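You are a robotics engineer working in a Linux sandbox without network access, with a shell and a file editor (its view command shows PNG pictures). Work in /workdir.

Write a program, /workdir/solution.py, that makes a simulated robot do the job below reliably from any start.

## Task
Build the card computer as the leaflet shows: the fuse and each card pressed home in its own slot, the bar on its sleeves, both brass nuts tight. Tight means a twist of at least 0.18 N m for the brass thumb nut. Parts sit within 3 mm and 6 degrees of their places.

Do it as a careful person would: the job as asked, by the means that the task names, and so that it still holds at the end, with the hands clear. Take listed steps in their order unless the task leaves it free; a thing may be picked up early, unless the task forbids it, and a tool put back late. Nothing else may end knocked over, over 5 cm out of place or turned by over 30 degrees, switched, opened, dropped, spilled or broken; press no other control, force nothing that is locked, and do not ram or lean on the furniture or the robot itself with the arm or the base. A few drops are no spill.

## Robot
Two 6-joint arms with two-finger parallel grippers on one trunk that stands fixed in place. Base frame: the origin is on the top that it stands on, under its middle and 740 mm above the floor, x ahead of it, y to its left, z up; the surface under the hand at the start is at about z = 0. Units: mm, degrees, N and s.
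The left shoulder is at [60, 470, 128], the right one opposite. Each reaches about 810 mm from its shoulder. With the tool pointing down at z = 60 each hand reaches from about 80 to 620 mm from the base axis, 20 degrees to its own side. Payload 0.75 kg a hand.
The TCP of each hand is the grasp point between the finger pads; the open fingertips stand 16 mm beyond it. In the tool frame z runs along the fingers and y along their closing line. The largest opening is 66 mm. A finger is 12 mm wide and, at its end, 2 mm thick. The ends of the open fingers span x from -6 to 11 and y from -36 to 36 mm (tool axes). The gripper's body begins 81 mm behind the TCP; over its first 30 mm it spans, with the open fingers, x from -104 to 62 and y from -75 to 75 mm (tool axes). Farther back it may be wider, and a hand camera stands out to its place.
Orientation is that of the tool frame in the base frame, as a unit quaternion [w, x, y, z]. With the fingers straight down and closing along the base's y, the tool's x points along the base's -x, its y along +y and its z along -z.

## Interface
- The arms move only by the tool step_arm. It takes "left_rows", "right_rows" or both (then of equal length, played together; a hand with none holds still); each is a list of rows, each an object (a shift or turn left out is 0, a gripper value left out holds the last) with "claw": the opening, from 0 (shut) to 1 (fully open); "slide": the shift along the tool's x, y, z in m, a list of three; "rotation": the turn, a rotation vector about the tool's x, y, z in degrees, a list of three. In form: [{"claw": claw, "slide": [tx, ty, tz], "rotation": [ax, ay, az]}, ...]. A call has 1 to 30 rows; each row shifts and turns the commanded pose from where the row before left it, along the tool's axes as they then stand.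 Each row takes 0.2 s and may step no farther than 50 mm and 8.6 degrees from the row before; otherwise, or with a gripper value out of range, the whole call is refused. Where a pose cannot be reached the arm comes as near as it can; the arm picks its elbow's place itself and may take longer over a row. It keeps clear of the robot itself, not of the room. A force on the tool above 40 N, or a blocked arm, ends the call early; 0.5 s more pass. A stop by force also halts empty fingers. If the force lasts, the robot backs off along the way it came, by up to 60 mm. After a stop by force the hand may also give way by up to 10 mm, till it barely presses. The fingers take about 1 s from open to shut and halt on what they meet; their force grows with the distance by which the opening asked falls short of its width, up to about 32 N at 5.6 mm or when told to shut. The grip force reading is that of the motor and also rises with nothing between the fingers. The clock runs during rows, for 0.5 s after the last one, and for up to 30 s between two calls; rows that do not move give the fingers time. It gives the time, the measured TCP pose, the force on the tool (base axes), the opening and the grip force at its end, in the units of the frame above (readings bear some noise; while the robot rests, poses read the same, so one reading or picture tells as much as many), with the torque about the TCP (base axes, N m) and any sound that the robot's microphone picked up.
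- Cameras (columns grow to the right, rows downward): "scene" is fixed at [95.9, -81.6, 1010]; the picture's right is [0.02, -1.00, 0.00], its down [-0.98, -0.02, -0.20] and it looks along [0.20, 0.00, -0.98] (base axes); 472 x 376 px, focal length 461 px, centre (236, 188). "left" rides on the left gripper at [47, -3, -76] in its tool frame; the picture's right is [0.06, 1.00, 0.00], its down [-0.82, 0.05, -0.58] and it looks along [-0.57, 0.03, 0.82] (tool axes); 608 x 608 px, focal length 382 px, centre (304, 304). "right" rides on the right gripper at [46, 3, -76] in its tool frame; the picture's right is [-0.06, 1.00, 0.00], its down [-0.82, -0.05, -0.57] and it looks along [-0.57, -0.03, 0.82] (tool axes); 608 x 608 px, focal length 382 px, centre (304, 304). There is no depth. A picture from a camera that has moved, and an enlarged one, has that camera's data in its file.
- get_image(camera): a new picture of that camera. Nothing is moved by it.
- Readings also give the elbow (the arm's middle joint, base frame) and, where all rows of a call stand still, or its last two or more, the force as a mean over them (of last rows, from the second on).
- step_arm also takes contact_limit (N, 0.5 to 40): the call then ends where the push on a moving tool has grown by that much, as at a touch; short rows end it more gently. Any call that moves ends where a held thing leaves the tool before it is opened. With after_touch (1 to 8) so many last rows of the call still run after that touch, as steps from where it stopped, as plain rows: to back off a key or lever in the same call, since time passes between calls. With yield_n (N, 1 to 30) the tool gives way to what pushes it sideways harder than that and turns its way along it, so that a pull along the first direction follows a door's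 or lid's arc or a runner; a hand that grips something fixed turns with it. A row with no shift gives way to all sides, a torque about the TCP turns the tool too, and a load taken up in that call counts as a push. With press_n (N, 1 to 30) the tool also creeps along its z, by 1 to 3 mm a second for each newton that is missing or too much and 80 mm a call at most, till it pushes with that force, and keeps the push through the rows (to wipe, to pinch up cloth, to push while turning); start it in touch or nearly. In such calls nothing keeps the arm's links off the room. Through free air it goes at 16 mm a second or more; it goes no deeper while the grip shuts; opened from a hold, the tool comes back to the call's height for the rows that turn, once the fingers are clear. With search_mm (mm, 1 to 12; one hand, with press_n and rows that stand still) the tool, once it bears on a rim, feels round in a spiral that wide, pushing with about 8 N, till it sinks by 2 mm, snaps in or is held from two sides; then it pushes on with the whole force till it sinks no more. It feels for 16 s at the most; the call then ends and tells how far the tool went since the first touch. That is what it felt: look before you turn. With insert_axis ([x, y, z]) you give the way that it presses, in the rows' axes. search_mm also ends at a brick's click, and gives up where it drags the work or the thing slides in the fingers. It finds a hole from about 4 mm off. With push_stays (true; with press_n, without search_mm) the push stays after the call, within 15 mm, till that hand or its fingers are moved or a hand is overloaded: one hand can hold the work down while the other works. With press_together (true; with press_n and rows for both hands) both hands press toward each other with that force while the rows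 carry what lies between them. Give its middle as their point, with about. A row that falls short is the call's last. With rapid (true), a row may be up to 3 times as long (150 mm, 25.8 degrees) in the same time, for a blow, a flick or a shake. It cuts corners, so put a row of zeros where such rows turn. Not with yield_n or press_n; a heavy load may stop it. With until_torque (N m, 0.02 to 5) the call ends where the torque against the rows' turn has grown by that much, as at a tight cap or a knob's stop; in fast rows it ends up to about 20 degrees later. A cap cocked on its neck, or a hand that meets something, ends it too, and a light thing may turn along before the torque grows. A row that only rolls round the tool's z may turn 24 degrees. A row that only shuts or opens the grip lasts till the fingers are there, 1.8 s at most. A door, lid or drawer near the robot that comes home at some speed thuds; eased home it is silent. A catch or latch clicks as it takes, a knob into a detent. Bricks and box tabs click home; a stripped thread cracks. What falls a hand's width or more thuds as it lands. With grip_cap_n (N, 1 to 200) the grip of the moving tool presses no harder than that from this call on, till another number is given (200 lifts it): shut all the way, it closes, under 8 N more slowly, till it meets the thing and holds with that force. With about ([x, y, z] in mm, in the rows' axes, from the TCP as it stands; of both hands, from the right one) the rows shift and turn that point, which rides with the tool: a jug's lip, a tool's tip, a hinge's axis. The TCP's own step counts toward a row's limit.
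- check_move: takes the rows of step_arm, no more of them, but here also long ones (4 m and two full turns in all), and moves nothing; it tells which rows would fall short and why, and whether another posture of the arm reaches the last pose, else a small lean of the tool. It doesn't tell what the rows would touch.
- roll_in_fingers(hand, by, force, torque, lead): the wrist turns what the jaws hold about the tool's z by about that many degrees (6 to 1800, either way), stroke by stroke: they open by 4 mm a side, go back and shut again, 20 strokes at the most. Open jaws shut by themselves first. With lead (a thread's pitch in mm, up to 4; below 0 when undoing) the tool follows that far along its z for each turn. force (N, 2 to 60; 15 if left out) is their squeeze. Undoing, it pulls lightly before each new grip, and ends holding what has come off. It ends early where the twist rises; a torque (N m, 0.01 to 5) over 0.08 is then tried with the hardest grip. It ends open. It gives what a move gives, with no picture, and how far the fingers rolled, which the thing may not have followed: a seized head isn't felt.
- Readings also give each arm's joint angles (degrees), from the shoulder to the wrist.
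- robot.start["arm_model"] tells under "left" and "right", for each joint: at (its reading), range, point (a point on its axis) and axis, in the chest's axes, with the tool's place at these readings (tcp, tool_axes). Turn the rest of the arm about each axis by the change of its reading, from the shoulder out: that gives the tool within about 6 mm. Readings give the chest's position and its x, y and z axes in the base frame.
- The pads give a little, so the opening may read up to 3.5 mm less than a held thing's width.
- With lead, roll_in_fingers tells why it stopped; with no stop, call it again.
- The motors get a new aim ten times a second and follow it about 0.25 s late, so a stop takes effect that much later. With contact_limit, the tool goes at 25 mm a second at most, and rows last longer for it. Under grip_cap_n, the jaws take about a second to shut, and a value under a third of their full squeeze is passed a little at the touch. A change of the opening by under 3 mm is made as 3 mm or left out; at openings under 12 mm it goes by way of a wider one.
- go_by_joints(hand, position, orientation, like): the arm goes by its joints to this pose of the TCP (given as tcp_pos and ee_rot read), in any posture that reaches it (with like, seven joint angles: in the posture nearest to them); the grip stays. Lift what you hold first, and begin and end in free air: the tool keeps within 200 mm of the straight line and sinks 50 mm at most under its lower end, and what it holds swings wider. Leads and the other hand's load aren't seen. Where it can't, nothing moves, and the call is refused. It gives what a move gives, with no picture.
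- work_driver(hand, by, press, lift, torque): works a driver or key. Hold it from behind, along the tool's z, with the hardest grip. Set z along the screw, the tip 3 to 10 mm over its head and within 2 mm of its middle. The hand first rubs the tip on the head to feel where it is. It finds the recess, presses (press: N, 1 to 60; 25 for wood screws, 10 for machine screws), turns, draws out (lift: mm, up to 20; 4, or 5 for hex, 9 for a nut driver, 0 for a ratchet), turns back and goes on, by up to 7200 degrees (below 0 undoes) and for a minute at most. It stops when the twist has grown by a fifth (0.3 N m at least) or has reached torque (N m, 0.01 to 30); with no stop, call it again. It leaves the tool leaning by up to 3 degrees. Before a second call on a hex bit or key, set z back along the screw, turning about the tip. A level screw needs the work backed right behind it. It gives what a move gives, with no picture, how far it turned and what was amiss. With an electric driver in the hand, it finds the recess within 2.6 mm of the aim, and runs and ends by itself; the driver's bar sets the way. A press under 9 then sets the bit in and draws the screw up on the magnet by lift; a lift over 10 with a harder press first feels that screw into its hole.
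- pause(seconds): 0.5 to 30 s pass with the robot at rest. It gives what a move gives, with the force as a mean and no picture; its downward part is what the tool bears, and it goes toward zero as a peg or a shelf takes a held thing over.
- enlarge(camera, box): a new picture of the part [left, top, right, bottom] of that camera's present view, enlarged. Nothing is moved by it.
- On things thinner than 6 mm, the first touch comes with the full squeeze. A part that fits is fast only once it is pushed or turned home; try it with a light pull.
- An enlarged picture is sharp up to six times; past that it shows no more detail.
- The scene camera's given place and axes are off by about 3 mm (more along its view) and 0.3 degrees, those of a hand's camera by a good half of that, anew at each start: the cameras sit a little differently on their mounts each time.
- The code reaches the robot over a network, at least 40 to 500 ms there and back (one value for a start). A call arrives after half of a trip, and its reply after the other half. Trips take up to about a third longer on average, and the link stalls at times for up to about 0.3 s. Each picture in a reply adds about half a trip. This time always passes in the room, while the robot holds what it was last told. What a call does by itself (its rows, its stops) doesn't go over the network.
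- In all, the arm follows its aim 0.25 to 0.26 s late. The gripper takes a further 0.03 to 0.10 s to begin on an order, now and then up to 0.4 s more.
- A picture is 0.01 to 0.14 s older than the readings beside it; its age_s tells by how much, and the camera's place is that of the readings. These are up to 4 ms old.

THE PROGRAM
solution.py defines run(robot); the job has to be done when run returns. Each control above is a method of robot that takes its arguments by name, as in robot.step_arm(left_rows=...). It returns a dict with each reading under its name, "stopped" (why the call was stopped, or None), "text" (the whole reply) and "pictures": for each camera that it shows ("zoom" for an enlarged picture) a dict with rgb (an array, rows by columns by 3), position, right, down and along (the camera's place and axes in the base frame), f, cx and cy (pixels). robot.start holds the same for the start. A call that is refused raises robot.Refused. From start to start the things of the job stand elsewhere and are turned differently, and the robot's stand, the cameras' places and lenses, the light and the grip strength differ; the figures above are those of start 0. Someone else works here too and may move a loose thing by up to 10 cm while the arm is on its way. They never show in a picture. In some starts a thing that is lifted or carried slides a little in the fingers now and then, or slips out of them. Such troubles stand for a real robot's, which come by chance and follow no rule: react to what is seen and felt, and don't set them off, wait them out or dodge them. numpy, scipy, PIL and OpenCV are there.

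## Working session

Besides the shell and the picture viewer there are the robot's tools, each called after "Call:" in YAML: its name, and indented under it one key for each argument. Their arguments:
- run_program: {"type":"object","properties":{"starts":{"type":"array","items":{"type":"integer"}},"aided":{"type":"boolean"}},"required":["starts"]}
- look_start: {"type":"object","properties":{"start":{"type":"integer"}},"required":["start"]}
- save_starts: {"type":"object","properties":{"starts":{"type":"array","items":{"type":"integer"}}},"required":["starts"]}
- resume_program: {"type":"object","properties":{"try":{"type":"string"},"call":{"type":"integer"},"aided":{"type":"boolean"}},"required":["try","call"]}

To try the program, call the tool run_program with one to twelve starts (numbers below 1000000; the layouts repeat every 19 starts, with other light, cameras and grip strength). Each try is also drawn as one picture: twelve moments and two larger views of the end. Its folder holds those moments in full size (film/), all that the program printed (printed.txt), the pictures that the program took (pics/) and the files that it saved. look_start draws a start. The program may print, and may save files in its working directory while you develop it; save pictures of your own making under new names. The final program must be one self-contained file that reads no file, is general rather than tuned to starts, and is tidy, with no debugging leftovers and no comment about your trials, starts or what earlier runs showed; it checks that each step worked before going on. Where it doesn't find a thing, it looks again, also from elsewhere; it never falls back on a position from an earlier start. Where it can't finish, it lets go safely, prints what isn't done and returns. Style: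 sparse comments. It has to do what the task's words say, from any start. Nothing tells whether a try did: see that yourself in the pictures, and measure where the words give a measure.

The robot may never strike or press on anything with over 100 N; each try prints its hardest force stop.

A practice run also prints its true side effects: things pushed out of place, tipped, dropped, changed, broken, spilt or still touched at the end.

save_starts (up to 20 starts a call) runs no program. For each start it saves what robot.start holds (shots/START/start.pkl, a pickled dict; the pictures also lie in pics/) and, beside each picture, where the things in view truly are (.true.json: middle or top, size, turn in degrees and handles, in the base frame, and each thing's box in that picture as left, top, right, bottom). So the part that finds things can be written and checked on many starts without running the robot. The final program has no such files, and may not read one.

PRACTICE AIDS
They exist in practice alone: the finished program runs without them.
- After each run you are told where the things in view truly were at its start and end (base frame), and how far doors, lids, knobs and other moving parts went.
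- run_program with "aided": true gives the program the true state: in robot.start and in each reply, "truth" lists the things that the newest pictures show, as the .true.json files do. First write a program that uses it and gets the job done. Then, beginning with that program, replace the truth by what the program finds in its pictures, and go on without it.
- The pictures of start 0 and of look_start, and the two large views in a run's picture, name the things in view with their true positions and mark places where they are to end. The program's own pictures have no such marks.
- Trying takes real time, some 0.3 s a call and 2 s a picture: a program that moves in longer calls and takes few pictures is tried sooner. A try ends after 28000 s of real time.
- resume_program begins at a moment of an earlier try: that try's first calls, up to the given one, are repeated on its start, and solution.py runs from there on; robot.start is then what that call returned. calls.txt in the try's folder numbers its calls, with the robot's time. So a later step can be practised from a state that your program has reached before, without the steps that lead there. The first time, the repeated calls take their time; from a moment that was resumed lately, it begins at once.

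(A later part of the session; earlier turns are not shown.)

```bash
cd /workdir; ls; wc -l src/*.py dev/*.py; cat src/a_geom.py src/b_parts.py
```

```text
__pycache__
dev
pics
runs
shots
solution.py
src
start0
   166 src/a_geom.py
   200 src/b_parts.py
   244 src/c_vision.py
   328 src/d_arm.py
   138 src/e_bench.py
   489 src/f_job.py
    21 dev/b2.py
    45 dev/base0.py
    36 dev/board_fit.py
    39 dev/coarse.py
    17 dev/col.py
    16 dev/cover.py
    16 dev/e1.py
     4 dev/e10.py
     6 dev/e11.py
     7 dev/e12.py
    13 dev/e13.py
     7 dev/e14.py
    10 dev/e15.py
    28 dev/e2.py
    19 dev/e3.py
    30 dev/e4.py
    21 dev/e5.py
    22 dev/e6.py
    18 dev/e7.py
    17 dev/e8.py
    12 dev/e9.py
    87 dev/fit.py
     6 dev/full.py
    24 dev/k1.py
    20 dev/k2.py
    11 dev/k3.py
    13 dev/k4.py
    15 dev/k5.py
     4 dev/k6.py
    10 dev/k7.py
    67 dev/lib.py
    14 dev/m5.py
    28 dev/m_finger.py
    35 dev/m_parts.py
    16 dev/m_parts2.py
    18 dev/m_parts3.py
    10 dev/m_parts4.py
    37 dev/measure.py
     7 dev/mos.py
    11 dev/mp.py
     5 dev/r6.py
     6 dev/r6b.py
    35 dev/reach.py
    15 dev/sfm.py
     8 dev/show.py
     9 dev/sub.py
    18 dev/t1.py
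    18 dev/t10.py
    13 dev/t11.py
    15 dev/t12.py
    18 dev/t13.py
    12 dev/t14.py
    18 dev/t15.py
    41 dev/t2.py
    16 dev/t3.py
    11 dev/t4.py
    22 dev/t5.py
    22 dev/t6.py
    26 dev/t7.py
    13 dev/t8.py
    14 dev/t9.py
   104 dev/trace.py
     6 dev/v1.py
     5 dev/v2.py
    12 dev/views6.py
  2884 total
"""Builds the card computer: cards, fuse, sleeves, bar and nuts, in the leaflet's order.

All poses are 4x4 matrices in the frame of the computer's base plate (mm, degrees): x runs from the
processor slot to the serial slot and z = 0 is the bench. The hand cameras are located by fitting
edge models to their pictures, and the same fits keep correcting the arms' readings.
"""
import collections
import contextlib
import functools
import itertools

import cv2
import numpy as np
from numpy.linalg import inv, norm
from scipy.linalg import block_diag
from scipy.spatial import ConvexHull
from scipy.spatial.transform import Rotation

UP = np.array([0.0, 0.0, 1.0])


class Trouble(Exception):
    pass


# ---------------------------------------------------------------- poses

def frame(x=0.0, y=0.0, z=0.0, rx=0.0, ry=0.0, rz=0.0):
    T = np.eye(4)
    T[:3, :3] = cv2.Rodrigues(np.radians([rx, ry, rz]))[0]
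    T[:3, 3] = x, y, z
    return T


def with_axes(point, axes):
    T = frame(*point)
    T[:3, :3] = Rotation.from_matrix(np.transpose(axes)).as_matrix()
    return T


def turn_of(R):
    return Rotation.from_matrix(R[:3, :3]).as_rotvec(degrees=True)


def gap(A, B):
    """Shift and turn that take pose A to pose B."""
    return np.r_[B[:3, 3] - A[:3, 3], turn_of(B[:3, :3] @ A[:3, :3].T)]


def moved(T, change):
    out = frame(0, 0, 0, *np.r_[change, 0, 0, 0][3:6]) @ T
    out[:3, 3] = T[:3, 3] + change[:3]
    return out


def raised(T, dz):
    return moved(T, [0, 0, dz])


def line(start, end, step, turn=6.0):
    change = gap(start, end)
    count = int(max(1, np.ceil(norm(change[:3]) / step), np.ceil(norm(change[3:]) / turn)))
    return [moved(start, change * (i + 1) / count) for i in range(count)]


def apply(T, points):
    return np.asarray(points, float) @ T[:3, :3].T + T[:3, 3]


def near(A, B, points, within):
    """Whether the poses agree at the points, within so much sideways, in height and in angle."""
    miss = apply(B, points) - apply(A, points)
    return all(np.less([norm(miss[:, :2], axis=1).max(), abs(miss[:, 2]).max(), norm(gap(A, B)[3:])], within))


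def heading(T):
    return np.degrees(np.arctan2(T[1, 0], T[0, 0]))


def lean(T):
    return np.degrees(np.arccos(np.clip(T[2, 2], -1, 1)))


def unit(v):
    return v / (norm(v, axis=-1, keepdims=True) + 1e-12)


def angle_about(axis, a, b):
    return np.degrees(np.arctan2(np.linalg.det([axis, a, b]), a @ b - (a @ axis) * (b @ axis)))


def hand_pose(point, yaw, tilt=0.0):
    """Fingers down, camera facing yaw; a tilt swings the fingers forward about their closing line."""
    return frame(*point, rz=yaw) @ frame(ry=180) @ frame(ry=-tilt)


# ---------------------------------------------------------------- solid models

class Piece:
    """A convex solid of one colour. Edges of a plain piece are not looked for."""

    def __init__(self, points, colour, plain=False):
        self.points = np.array(points, float)
        self.colour = colour
        hull = ConvexHull(self.points)
        faces = hull.equations
        self.triangles = self.points[hull.simplices]
        self.planes = np.unique(faces.round(4) + 0.0, axis=0)
        self.edges = []
        for i, around in enumerate([] if plain else hull.neighbors):
            for k, j in enumerate(around):
                if j > i and faces[i, :3] @ faces[j, :3] < 0.9999:
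                    ends = self.points[np.delete(hull.simplices[i], k)]
                    self.edges.append(np.vstack([ends, faces[i, :3], faces[j, :3]]))

    def surface(self, spacing):
        points = []
        for corners in self.triangles:
            n = int(norm(corners - np.roll(corners, 1, 0), axis=1).max() / spacing * 1.3) + 1
            points.append(np.array([(i, j, n - i - j) for i in range(n + 1) for j in range(n + 1 - i)]) / n @ corners)
        points = np.vstack([self.points] + points)
        return np.vstack([self.points, points[np.unique((points / spacing).round(), axis=0, return_index=True)[1]]])


def box(xs, ys, zs, colour, plain=False):
    return Piece(list(itertools.product(xs, ys, zs)), colour, plain)


def bevelled(xs, ys, zs, bevel, colour):
    corners = box(xs, ys, zs, colour, True).points
    inward = bevel * np.sign(corners.mean(0) - corners)
    return Piece(np.vstack([corners + inward * (1 - axis) for axis in np.eye(3)]), colour)


def cylinder(x, y, radius, zs, colour, plain=False, sides=24):
    a = np.linspace(0, 2 * np.pi, sides, endpoint=False)
    r = radius * 2 / (1 + np.cos(np.pi / sides))
    return Piece([(x + r * np.cos(t), y + r * np.sin(t), z) for t in a for z in zs], colour, plain)


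class Shape:
    def __init__(self, pieces):
        self.pieces = pieces
        self.points = np.vstack([p.points for p in pieces])
        self.planes = np.vstack([p.planes for p in pieces]).astype(np.float32)
        counts = [len(p.planes) for p in pieces]
        self.first = np.cumsum([0] + counts[:-1])
        self.owner = np.repeat(np.arange(len(pieces)), counts)
        self.colours = np.array([p.colour for p in pieces], float)
        self.edges = np.array([e for p in pieces for e in p.edges]).reshape(-1, 4, 3)

    def cast(self, pose, origin, rays):
        """Distance to the solid along each ray, and the shaded colour there."""
        back = inv(pose)
        slope = (rays @ back[:3, :3].T).astype(np.float32) @ self.planes[:, :3].T
        slope[np.abs(slope) < 1e-7] = 1e-7
        t = -(self.planes @ np.r_[apply(back, origin), 1]).astype(np.float32) / slope
        entering = np.where(slope < 0, t, -np.inf)
        enter = np.maximum.reduceat(entering, self.first, axis=1)
        leave = np.minimum.reduceat(np.where(slope > 0, t, np.inf), self.first, axis=1)
        enter[(enter > leave) | (enter < 0)] = np.inf
        piece = enter.argmin(1)
        face = np.where(self.owner == piece[:, None], entering, -np.inf).argmax(1)
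        shade = 0.62 + 0.38 * (self.planes[face, :3] @ pose[2, :3])
        return enter.min(1), self.colours[piece] * shade[:, None]


# ---------------------------------------------------------------- the parts

BENCH, STEEL, GREEN, DARK, CREAM = (101, 120, 135), (180, 182, 184), (35, 100, 60), (42, 41, 41), (205, 203, 190)
BRASS, FUSE_GREEN = (205, 155, 35), (40, 150, 50)
BACKDROPS = np.array([BENCH, (100, 55, 68), (235, 232, 222)])
CARD_COLOURS = {"processor": (190, 50, 50), "memory": (45, 85, 160), "program": (180, 140, 30),
                "video": (205, 203, 190), "sound": (100, 60, 155), "serial": (220, 115, 40)}
SLOT_X = {name: 32.0 * (i - 2.5) for i, name in enumerate(CARD_COLOURS)}
ROD_X, ROD_TOP, BOARD_TOP, GUIDE_TOP = 112.0, 109.5, 9.5, 52.0
SOCKET = np.array([-112.05, -42.1, 26.2])
TWIST = 0.32        # N m as read: the 0.18 asked for, the wrist's friction and a margin

# Hue, saturation and value ranges, after white balance on the bench.
TINTS = {"bench": ((188, 222), (0.13, 0.42), (45, 200)), "pink": ((325, 372), (0.18, 0.62), (45, 256)),
         "processor": ((350, 372), (0.55, 1), (70, 256)), "memory": ((208, 232), (0.46, 1), (60, 256)),
         "program": ((34, 62), (0.42, 1), (70, 256)), "video": ((0, 360), (0, 0.2), (135, 256)),
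         "sound": ((252, 292), (0.3, 1), (55, 256)), "serial": ((13, 32), (0.52, 1), (80, 256)),
         "brass": ((30, 70), (0.16, 1), (70, 256)), "fuse": ((100, 140), (0.35, 1), (85, 256)),
         "steel": ((0, 360), (0, 0.15), (85, 256)), "black": ((0, 360), (0, 1), (0, 48))}


def board_pieces():
    pieces = [box((-131.6, 131.6), (-71.6, 71.6), (0, 3), STEEL), box((-126, 126), (-60.1, 60.1), (7.9, BOARD_TOP), GREEN),
              box(SOCKET[0] + np.array([-5.9, 5.9]), SOCKET[1] + np.array([-16.8, 16.8]), (BOARD_TOP, SOCKET[2]), DARK)]
    for name, x in SLOT_X.items():
        pieces += [box((x - 4.85, x + 4.85), (-31.5, 42.2), (BOARD_TOP, 20.6), DARK),
                   box((x - 13.3, x - 4.85), (-23.8, 33.9), (BOARD_TOP, 20), CARD_COLOURS[name])]
    slots = list(SLOT_X.values())
    for s in (-1, 1):
        pieces.append(box((-92, 92), (51.5 * s, 55.1 * s), (BOARD_TOP, GUIDE_TOP), CREAM))
        pieces += [box((x - 1.1, x + 1.1), (46.7 * s, 51.5 * s), (BOARD_TOP, GUIDE_TOP - 5), (70, 70, 65), True) for x in slots]
        for a, b in zip([-93.1] + slots, slots + [93.1]):
            top = [(a + (3.1 if a > -90 else 1.1), GUIDE_TOP), (b - (3.1 if b < 90 else 1.1), GUIDE_TOP)]
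            outline = top + [(x, z) for x in (a + 1.1, b - 1.1) for z in (BOARD_TOP, GUIDE_TOP - 4)]
            pieces.append(Piece([(x, y * s, z) for x, z in outline for y in (46.5, 51.5)], CREAM))
        pieces.append(cylinder(ROD_X * s, 0, 3, (BOARD_TOP, ROD_TOP), (130, 135, 130), True, 8))
    return pieces


def both_fingers(points, width):
    return [np.array(points) * [1, s, 1] + [0, s * width / 2, 0] for s in (-1, 1)]


def finger_outline(width):
    """The fingers as their own camera sees them, with only their three sharp outlines as edges."""
    corners = [(-1.6, 0, 15.75), (7.55, 0, 15.75), (-21.75, 5.6, -40), (7.55, 4.65, 15.75), (15.05, 19.1, -20),
               (15.05, 3.6, -20), (-21.75, 27, -40), (-1.6, 4.65, 15.75)]
    fingers = both_fingers(corners, width)
    shape = Shape([Piece(p, DARK, True) for p in fingers])
    shape.edges = np.array([[p[a], p[b], (0.6, 0, -0.8), (-0.6, 0, 0.8)] for p in fingers for a, b in ((0, 1), (0, 2), (3, 4))])
    return shape


def finger_blind(width):
    """A generous hull of both fingers."""
    blade = [(x, y, 17) for x in (-2.5, 9) for y in (-0.8, 5)] + [(17, 3, -20), (17, 22, -20), (-30, 6, -60), (-30, 36, -60)]
    knuckle = [(x, y, z) for x, z in ((17, -20), (25, -28), (29, -42), (20, -66), (-30, -66)) for y in (5, 40)]
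    return Shape([Piece(p, DARK, True) for part in (blade, knuckle) for p in both_fingers(part, width)])


def hand_pieces(width):
    """Hulls of the fingers, their rail, the two cameras and the wrist."""
    blade = [(x, y, 15.75) for x in (-1.6, 7.6) for y in (0, 2.5)] + [(x, y, -20) for x in (-15, 16) for y in (3, 17)]
    knuckle = [(x, y, z) for xs, ys, z in (((-15, 16), (3, 17), -20), ((-28, 31), (4, 27), -48), ((-29, 30), (4, 28), -81))
               for x in xs for y in ys]
    rail = [(x * i, y * j, z) for x, y in ((22, 76), (35, 42)) for i in (-1, 1) for j in (-1, 1) for z in (-81, -108)]
    return ([Piece(p, DARK, True) for part in (blade, knuckle) for p in both_fingers(part, width)]
            + [Piece(rail, DARK, True), box((20, 63), (-11, 11), (-101, -78), DARK, True),
               box((-119, -35), (-24, 24), (-145, -93), DARK, True), box((-42, 42), (-42, 42), (-240, -108), DARK, True)])


class Grip:
    """A way to hold a part: the point between the fingertips, the hand's direction, and the width there."""

    def __init__(self, point, yaw, tilt, width=0.0, room=0.0, cost=0.0, pad=(3, 0, 11), axes=np.eye(4)):
        self.pose = axes @ hand_pose(point, yaw, tilt) @ inv(frame(*pad))
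        self.width, self.opening, self.cost = width, width + room, cost


def upright_grips(height, yaws, tilts, width, room):
    """Grips from above. The camera sees best when the fingers are swung back a little."""
    return [Grip((0, 0, height), yaw, tilt, width, room, abs(tilt + 10) / 25 + max(tilt, 0) / 12) for yaw in yaws for tilt in tilts]


def flat_grips(points, yaws, tilts, width, room, cost=0.0):
    """Grips on a part that lies on either face. A point is x, y and the fingertips' depth below the part's middle."""
    return [Grip((x, y, 6.6 * np.cos(np.radians(abs(tilt) - 45)) - depth), yaw, tilt, width, room, cost + abs(tilt) / 60,
                 axes=frame(rz=face) @ frame(ry=90)) for face in (0, 180) for x, y, depth in points for yaw in yaws for tilt in tilts]


def pushes(point, yaws):
    """Ways to press on a point with the shut fingers."""
    return [Grip(point, yaw, tilt, cost=abs(tilt) / 8, pad=(3 + 4.6 * np.sign(tilt), 0, 15.75)) for yaw in yaws for tilt in range(-40, 41, 5)]


class Part:
    """Something to be fitted. Its frame is at its foot, and its first piece is the one that its tint shows."""

    twins = [frame()]           # turns that leave it the same
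    spread = [6, 6, 1.2, 0.3, 1, 6]
    play = [0.3, 0.3, 4, 0.2, 0.2, 0.1]     # how its pose may vary, once it is in its place
    tips = [(0, 0, 0)]          # what has to meet its place
    pull = 15.0                 # lift that frees it from its holder
    catch = 2.5                 # height over its place down to which a light push takes it
    feel = 8.0                  # that push
    least = 0.7                 # share of its edges that a picture has to show
    span = 170.0
    awkward = np.inf            # cost of a grip from which it pays to set the part down elsewhere first
    home = 1.8                  # height over its place that counts as there
    presses, moves = [], 0

    def __init__(self, name, tint, pieces, goal):
        self.name, self.tint, self.shape, self.goal = name, tint, Shape(pieces), goal
        self.centre, self.tip = pieces[0].points.mean(0), np.mean(self.tips, axis=0)
        self.focus = (self.centre + self.tip) / 2
        self.surface = np.vstack([piece.surface(6) for piece in pieces])
        self.pose = self.held = self.plan = None
        self.done = False

    def place(self):
        return apply(self.pose, self.centre)

    def height(self):
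        return self.pose[2, 3] - self.goal[2, 3]

    def entered(self):
        """Whether it is in line with its place and partly or wholly in."""
        return any(near(self.pose, self.goal @ twin, self.tips, (3.5, self.entry, 12)) for twin in self.twins)

    def in_hand(self):
        return self.held is not None and self.plan.arm.width() > self.plan.grip.width - 5


class Card(Part):
    pull, entry, catch, feel, least, span, home = 45.0, 30.5, 9.0, 10.0, 0.5, 240.0, 0.9
    tips, play = [(0, -50, 8), (0, 50, 8)], [0.7, 1, 4, 1.5, 1, 0.5]
    restings = [[frame(z=6, rz=a) @ frame(ry=-2) for a in range(-90, 90, 10)]]
    grips = upright_grips(66, (-90, 90), range(-40, 46, 5), 12, 11)
    presses = pushes((0, 3, 76), (-90, 90))

    def __init__(self, name):
        pieces = [bevelled((-6, 6), (-25, 25), (58, 76), 1.3, CARD_COLOURS[name]), box((-0.8, 0.8), (-50, 50), (8, 61.8), GREEN),
                  box((-0.8, 0.8), (-25, 34), (0, 8), (150, 115, 40))]
        super().__init__(f"{name} card", name, pieces, frame(SLOT_X[name], 0, 13.8))


class Fuse(Part):
    entry, catch, feel, awkward, home = 12.2, 9.5, 10.0, 10.0, 0.9
    tips, play = [(0, -8.5, -12), (0, 8.5, -12)], [0.7, 0.7, 4, 1.5, 1.5, 0.7]
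    twins = [frame(), frame(rz=180)]
    restings = [[frame(z=z, rz=a) @ frame(ry=90) for a in range(0, 360, 15)] for z in (4.4, 4.4 + BOARD_TOP)]
    spread = [5, 5, 5, 9, 9, 9]
    grips = (flat_grips([(-11, 0, 3.2)], (0, 180), range(-55, 56, 5), 29, 12)
             + flat_grips([(-4.3, y, 3.2) for y in (-8.5, 8.5)], (-90, 90), range(-30, 41, 10), 33, 12, 1.0))
    presses = pushes((0, 0, 20.8), range(0, 360, 90))

    def __init__(self):
        pieces = [box((-4.1, 4.1), (-14.5, 14.5), (0, 20.8), FUSE_GREEN)]
        pieces += [box((-0.4, 0.4), (4.5 * s, 12.4 * s), (-12.1, 0), STEEL) for s in (-1, 1)]
        super().__init__("fuse", "fuse", pieces, frame(*SOCKET))


class Sleeve(Part):
    pull, entry, awkward = 32.0, 100.0, 26.0
    twins = [frame(rz=a) for a in range(0, 360, 15)]
    restings = [[frame()], [frame(z=6)]]
    spread = [6, 6, 1.2, 0.5, 0.5, 0.01]
    grips = upright_grips(66, range(0, 360, 15), range(-50, 61, 10), 14, 18)

    def __init__(self, x):
        pieces = [cylinder(0, 0, 6.7, (0, 81), (25, 25, 25)), cylinder(0, 0, 6.65, (80.9, 81.03), (80, 80, 80), True),
                  cylinder(0, 0, 3.5, (81, 81.06), (10, 10, 10), sides=10)]
        super().__init__("sleeve", "black", pieces, frame(x, 0, BOARD_TOP))


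class Bar(Part):
    entry, span = 19.0, 220.0
    tips = [(-ROD_X, 0, 0), (ROD_X, 0, 0)]
    twins = [frame(), frame(rz=180)]
    restings = [[frame(z=14, rz=a) for a in range(-90, 90, 2)]]
    spread = [12, 6, 1.5, 0.5, 0.3, 4]
    grips = upright_grips(4.5, (0, 180), range(-20, 31, 10), 20, 16)

    def __init__(self):
        pieces = [box((-124, 124), (-10, 10), (0, 8), STEEL)] + [cylinder(x, 0, 3.3, (7.9, 8.02), DARK, sides=10) for x in (-ROD_X, ROD_X)]
        super().__init__("bar", "steel", pieces, frame(0, 0, BOARD_TOP + 81))


class Nut(Part):
    entry, catch, feel, awkward, home = 11.0, 10.0, 5.0, 16.0, 2.2
    twins = [frame(rz=a) for a in range(0, 360, 15)]
    restings = [[frame()]]
    spread = [6, 6, 1.2, 0.5, 0.5, 0.01]
    grips = [Grip((0, 0, 9), yaw, 0, 24.6, 16, pad=(0, 0, 10)) for yaw in range(0, 360, 15)]

    def __init__(self, x):
        pieces = [cylinder(0, 0, 11.9, (5, 13), BRASS), cylinder(0, 0, 6.5, (0, 5), BRASS, True, 12),
                  cylinder(0, 0, 3.1, (12.9, 13.03), DARK, sides=10)]
        super().__init__("nut", "brass", pieces, frame(x, 0, BOARD_TOP + 89))
```

```bash
cd /workdir; cat src/d_arm.py
```

```text
# ---------------------------------------------------------------- the arms

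class Link:
    """The connection to the robot, with its latest readings."""

    def __init__(self, robot):
        self.robot = robot
        self.state = dict(robot.start)
        self.start_pictures = robot.start["pictures"]

    def call(self, control, **arguments):
        try:
            reply = getattr(self.robot, control)(**arguments)
        except self.robot.Refused as refusal:
            raise Trouble(f"{control} was refused: {refusal}") from None
        self.state.update(reply)
        return reply

    def picture(self, camera, window=None):
        if window is None:
            return self.call("get_image", camera=camera)["pictures"][camera]
        return self.call("enlarge", camera=camera, box=window)["pictures"]["zoom"]


def camera_pose(picture):
    return with_axes(picture["position"], [picture[k] for k in ("right", "down", "along")])


class Kinematics:
    """One arm's geometry. A Kalman filter learns how its readings err: joint offsets, sag, base and camera mount."""

    PRIOR = np.r_[1, 1, 1, 2.5, 2.5, 3, 2, 2.5, 4, 4, 20, 20, 4, 0.5, 0.5, 3, 0.2, 0.2, 0.3, 0.2, 0.2, 0.2]
    SCATTER = np.diag(np.square([0.3, 0.3, 0.3, 0.07, 0.07, 0.07]))

    def __init__(self, state, side):
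        model = state["arm_model"][side]
        self.used = [i for i, axis in enumerate(model["axis"]) if norm(axis) > 0.5]
        chest = with_axes(state["chest position"], state["chest axes"])
        self.zero = np.array(model["at"])[self.used]
        self.limits = np.array(model["range"])[self.used]
        self.pivots = apply(chest, np.array(model["point"])[self.used])
        self.axes = unit(np.array(model["axis"])[self.used]) @ chest[:3, :3].T
        self.rest = chest @ with_axes(model["tcp"], model["tool_axes"])
        self.wrist = apply(inv(self.rest), self.pivots[4])
        self.world = np.eye(4)
        self.errors = np.zeros(len(self.PRIOR))
        self.doubt = np.diag(np.square(self.PRIOR))

    def chain(self, q):
        """Tool pose, and the point and direction of each joint, in the robot's base frame."""
        T, points, axes = np.eye(4), [], []
        for point, axis, angle in zip(self.pivots, self.axes, q - self.zero):
            points.append(T[:3, :3] @ point + T[:3, 3])
            axes.append(T[:3, :3] @ axis)
            joint = frame(0, 0, 0, *(axis * angle))
            joint[:3, 3] = point - joint[:3, :3] @ point
            T = T @ joint
        return T @ self.rest, np.array(points), np.array(axes)

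    def solve(self, pose):
        """Joint angles for a pose in the base frame, elbow up and wrist bent down; None when out of reach."""
        axes, shoulder = self.axes, self.pivots[1]
        upper, fore = self.pivots[2] - shoulder, self.pivots[4] - self.pivots[2]
        wrist = apply(pose, self.wrist) - shoulder
        cosine = (wrist @ wrist - upper @ upper - fore @ fore) / (2 * norm(upper) * norm(fore))
        if abs(cosine) > 1:
            return None
        q = np.zeros(6)

        def turned(*joints):
            return np.linalg.multi_dot([np.eye(3)] + [frame(0, 0, 0, *(axes[j] * q[j]))[:3, :3] for j in joints])

        q[0] = angle_about(axes[0], np.cross(axes[1], UP), wrist)
        q[2] = np.degrees(np.arccos(cosine)) - angle_about(axes[2], upper, fore)
        q[1] = angle_about(axes[1], upper + turned(2) @ fore, wrist @ turned(0))
        left = turned(0, 1, 2).T @ pose[:3, :3] @ self.rest[:3, :3].T
        pointing = left @ self.rest[:3, 2]
        q[3] = angle_about(axes[3], self.rest[:3, 2], pointing)
        q[4] = angle_about(axes[4], self.rest[:3, 2], pointing @ turned(3))
        q[5] = angle_about(axes[5], axes[4], left @ axes[4] @ turned(3, 4))
        return (q + self.zero + 180) % 360 - 180

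    def loads(self, q):
        """The weight's leverage on each joint."""
        T, points, axes = self.chain(q)
        masses = np.array([points[1] + points[2], points[2] + points[4], 1.2 * points[4] + 0.8 * T[:3, 3]]) / 2
        load = [(masses[first:] - points[j]).sum(0) @ [axes[j, 1], -axes[j, 0], 0] for j, first in ((1, 0), (2, 1), (3, 2), (4, 2))]
        return np.r_[0, load, 0] / 1200

    def give(self, q, errors):
        """How far each joint truly stands from its reading."""
        return errors[:6] + np.r_[0, errors[6:10], 0] * self.loads(q)

    def command(self, q):
        """The joint angles to ask for, as the shoulder comes to rest below its command."""
        return q - [0, 2.3, 0, 0, 0, 0] * (self.loads(q) - self.loads(self.zero))

    def base(self, errors):
        return self.world @ frame(*self.pivots[0]) @ frame(*errors[10:16]) @ frame(*-self.pivots[0])

    def corrected(self, q, reading, errors):
        bent = self.chain(q + self.give(q, errors))[0]
        return self.base(errors) @ bent @ inv(self.chain(q)[0]) @ reading @ frame(*errors[16:])

    def posture(self, target):
        """The joint readings that put the tool at the target; None when out of reach."""
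        q = self.solve(inv(self.base(self.errors)) @ target @ inv(frame(*self.errors[16:])))
        if q is None:
            return None
        q = q - self.give(q - self.give(q, self.errors), self.errors)
        return q if (q > self.limits[:, 0] + 3).all() and (q < self.limits[:, 1] - 3).all() else None

    def predict(self, q):
        return self.base(self.errors) @ self.chain(q + self.give(q, self.errors))[0] @ frame(*self.errors[16:])

    def strain(self, target):
        """A cost that grows as the arm nears a stretched elbow, a straight wrist or a joint's limit."""
        q = self.posture(target)
        if q is None or q[2] < 26 or q[4] < 15:
            return np.inf
        room = np.minimum(q - self.limits[:, 0], self.limits[:, 1] - q)
        return (max(0, 60 - q[2]) / 15) ** 2 + (max(0, 40 - q[4]) / 15) ** 2 + np.maximum(0, 2 - room / 8).sum() + abs(q[5]) / 300

    def uncertainty(self, q, reading):
        """Sensitivity of the tool's pose (in its own axes) to the errors, and its covariance."""
        back = inv(self.corrected(q, reading, self.errors))
        trials = self.errors + 0.01 * np.eye(len(self.errors))
        H = np.array([gap(np.eye(4), back @ self.corrected(q, reading, e)) / 0.01 for e in trials]).T
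        return H, H @ self.doubt @ H.T + self.SCATTER

    def learn(self, H, covariance, change, information):
        gain = self.doubt @ H.T @ inv(covariance)
        self.errors = self.errors + gain @ change
        self.doubt = self.doubt - gain @ (covariance - inv(inv(covariance) + information)) @ gain.T


class Arm(Kinematics):
    SLACK = np.array([1.0, 1.5, 1.2, 1.4, 0.7, 0.8])        # a move of each joint that overcomes its friction

    def __init__(self, link, side):
        super().__init__(link.state, side)
        self.link, self.side = link, side
        self.mount = inv(self.rest) @ camera_pose(link.state["pictures"][side])
        self.gains = white_balance([link.state["pictures"][side]])
        self.aim = self.reading()
        self.parked, self.anchor = False, None
        self.settled, self.slack, self.lag = np.zeros((3, 6))

    def value(self, name):
        return self.link.state[f"{self.side}_{name}"]

    def joints(self):
        return np.array(self.value("joint angles"))[self.used]

    def width(self):
        return self.value("gripper_width")

    def reading(self):
        T = frame(*self.value("tcp_pos"))
        T[:3, :3] = Rotation.from_quat(np.roll(self.value("ee_rot"), -1)).as_matrix()
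        return T

    def tool(self):
        return self.corrected(self.joints(), self.reading(), self.errors)

    def trail(self):
        """How far each joint stands behind its command."""
        asked, reached = self.solve(self.aim), self.solve(self.reading())
        if asked is None or reached is None:
            raise Trouble(f"the {self.side} arm is at the end of its reach")
        return asked - reached

    def find_fingers(self, picture):
        """Corrects the camera's mount by where it sees the fingers."""
        fit = fit_model(finger_outline(self.width()), np.eye(4), [View(picture, self.mount)], [],
                        [2, 2, 3, 0.15, 0.15, 0.15], self.mount, 5)
        if fit.score > 0.8:
            self.mount = inv(fit.pose) @ self.mount
        return fit.score > 0.8

    def view(self, picture):
        """The picture with its camera's pose: the one last located, if the arm has not moved since."""
        still = self.anchor is not None and norm(gap(self.anchor[0], self.reading())) < 0.15
        view = View(picture, self.anchor[1] if still else self.tool() @ self.mount, [(finger_blind(self.width()), inv(self.mount))], self.gains)
        view.located = still
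        return view

    def locate(self, view, landmark, scene):
        """Corrects the view, and later readings, by where the picture shows the fixed landmark."""
        H, covariance = self.uncertainty(self.joints(), self.reading())
        tool = view.pose @ inv(self.mount)
        lever = apply(inv(tool), np.zeros(3))
        spread = np.c_[np.eye(3), np.radians(np.cross(np.eye(3), lever)).T]
        reach = np.clip(3 * np.sqrt(np.trace(spread @ covariance @ spread.T)), 2.5, 30)
        fit = fit_model(landmark, np.eye(4), [view], scene, covariance, tool, reach)
        change = gap(np.eye(4), inv(tool) @ inv(fit.pose) @ tool)
        if fit.score < 0.62 or fit.count < 60 or change @ inv(covariance) @ change > 60:
            return False
        self.learn(H, covariance, change, fit.information)
        view.pose, view.located = inv(fit.pose) @ view.pose, True
        self.anchor = self.reading(), view.pose
        return True

    def find_board(self, picture, board):
        """Makes the board's frame this arm's world, if the picture shows it."""
        view = self.view(picture)
        for guess in board_guesses(view):
            fit = fit_model(board, guess, [view], [], [15, 15, 20, 5, 5, 5], reach=16)
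            if fit.score > 0.68 and fit.count > 150:
                eye = inv(fit.pose) @ view.pose
                turn = frame(rz=-heading(fit.pose))
                self.world = frame(*(eye[:2, 3] - (turn @ view.pose)[:2, 3])) @ turn
                H, covariance = self.uncertainty(self.joints(), self.reading())
                self.learn(H, covariance, gap(np.eye(4), inv(self.tool()) @ eye @ inv(self.mount)), inv(100 * self.SCATTER))
                return True
        return False

    def step(self, rows, **options):
        return self.link.call("step_arm", **{f"{self.side}_rows": rows}, **options)

    def claw(self, opening, **options):
        self.step([{"claw": float(np.clip(opening / 66, 0, 1))}, {}], **options)

    def roll(self, to, rate, **options):
        """Turns the last joint to this angle. Returns why it stopped early, if it did."""
        by = to - self.solve(self.aim)[5]
        count, lag = int(abs(by) / rate) + 1, gap(self.reading(), self.aim)
        stopped = self.step([{"rotation": [0, 0, by / count]}] * count + [{}], **options)["stopped"]
        self.aim = self.reading() if stopped else self.aim @ frame(rz=by)
        if stopped:
            self.play([moved(self.aim, lag[:3])])
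        return stopped

    def twist(self, last):
        """Turns the last joint on toward this angle, and slowly once it meets resistance. Returns whether it met the full twist."""
        for _ in range(4):
            if self.joints()[5] > last - 8 or not self.roll(last, 12, until_torque=0.2):
                break
            twists = [0.0]
            while self.joints()[5] < last - 3 and len(twists) < 22 and self.width() > 20:
                self.roll(self.solve(self.aim)[5] + np.clip(20 * (TWIST - twists[-1]), 0.8, 3), 12)
                twists.append(self.value("wrist_torque")[2])
                if min(twists[-2:]) > TWIST:
                    return True
        return False

    def play(self, poses):
        """Commands a list of poses (as read). Returns why it stopped early, if it did."""
        poses = [T for a, b in zip([self.aim] + poses, poses) for T in line(a, b, 40, 8)]
        for first in range(0, len(poses), 28):
            chunk = poses[first:first + 28]
            steps = [inv(a) @ b for a, b in zip([self.aim] + chunk, chunk)]
            stopped = self.step([{"slide": (s[:3, 3] / 1000).tolist(), "rotation": turn_of(s).tolist()} for s in steps] + [{}])["stopped"]
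            self.aim = self.reading() if stopped else chunk[-1]
            if stopped:
                return stopped
        return None

    def nudged(self, change):
        """The present command, shifted and turned in world axes."""
        return moved(self.aim, (np.reshape(np.r_[change, 0, 0, 0][:6], (2, 3)) @ self.world[:3, :3]).ravel())

    def shift(self, change, step=12.0):
        return self.play(line(self.aim, self.nudged(change), step))

    def swing(self, postures):
        stopped = self.play([self.chain(q)[0] for q in postures])
        if stopped:
            raise Trouble(f"the {self.side} arm was stopped on its way ({stopped})")

    def settle(self, target, within, tries, tips=((0, 0, 0),)):
        """Steers to the target. Every try comes in from above and from the same side, so that the joints lag alike."""
        q, above = self.posture(target), self.posture(raised(target, 12))
        if q is None or above is None:
            raise Trouble(f"the {self.side} arm cannot reach its target")
        known = np.abs(q - self.settled).max() < 5
        if not known:
            way = np.where(np.abs(above - q) > 0.3, np.sign(above - q), [1, -1, -1, 1, 1, 1])
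            self.slack = way * np.maximum(np.abs(above - q), self.SLACK)
            self.lag = self.trail() + 0.7 * (above - q)
        self.settled = q
        for attempt in range(tries):
            self.swing([q + self.lag + k * self.slack for k in (0.5, 1, 1, 0.66, 0.33, 0.13, 0)])
            self.lag += (self.trail() - self.lag) * (0.8 if known or attempt else 1)
            if near(self.tool(), target, tips, within):
                return True
        return False

    def lift(self, height, step=7.0):
        """Goes straight up. The joints first take up their slack, or the tool would start off sideways."""
        start, q, above = self.tool(), self.solve(self.aim), self.solve(raised(self.aim, 10))
        if q is not None and above is not None:
            self.swing([q + 0.7 * self.SLACK * np.clip((above - q) / 0.3, -1, 1)])
        for count in range(int(height / step) + 6):
            miss = gap(self.tool(), raised(start, height))
            if miss[2] < 3 or self.shift(np.r_[0.7 * miss[:2], min(step + 2 * count, miss[2] + 1)], 4.0):
                break

    def force(self):
        return self.world[:3, :3] @ self.value("wrist_force")

    def lower(self, target, limit=8.0, firm=0.0, tips=((0, 0, 0),), entry=np.inf):
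        """Goes straight down, slowly at the entry's height and giving way sideways, till it has reached the target's height
        and pushes as firmly as asked, or till the push stays at the limit. Then it eases off. Returns the height left."""
        lag, idle = self.aim[2, 3] - self.reading()[2, 3], self.force()
        limit, stalls, left = min(limit, 36 - idle[2]), 0, np.inf
        for count in range(90):
            misses, push = apply(target, tips) - apply(self.tool(), tips), self.force() - idle
            miss = misses.mean(0)
            stalls = stalls + 1 if push[2] > limit - 1.5 and left + miss[2] < 0.5 else 0
            left = -miss[2]
            if stalls > (2 if firm or norm(miss[:2]) < 0.5 else 5) or (left < 1.0 and push[2] > firm if firm else left < 0.5):
                break
            side = (0 if firm else 0.65) * np.clip(miss[:2], -1.5, 1.5) + (push[2] > 5) * np.clip(0.15 * push[:2], -1.2, 1.2)
            turn = (0 if firm else 0.4) * np.clip(gap(self.tool(), target)[3:], -1, 1)
            drop = np.clip(0.4 * (limit + 1 - push[2]), 0, 2.5) if push[2] > 3.5 else min(4 + count, 7)
            if left > entry - 3:
                astray = norm(misses[:, :2], axis=1).max() > 0.8 and left > entry
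                drop = min(drop, np.clip((left - entry) / 2, 0.8, 4) if astray else max(3, left - entry - 3))
            change = np.r_[side, -min(drop, max(0.9 * left, 2.5 if firm else 1)), turn]
            change[:3] -= np.cross(np.radians(turn), self.tool()[:3, :3] @ np.mean(tips, axis=0))
            if self.shift(change, 3.0):
                break
        if push[2] > 5:
            self.play([raised(self.aim, self.reading()[2, 3] + lag - self.aim[2, 3])])
        return left
```

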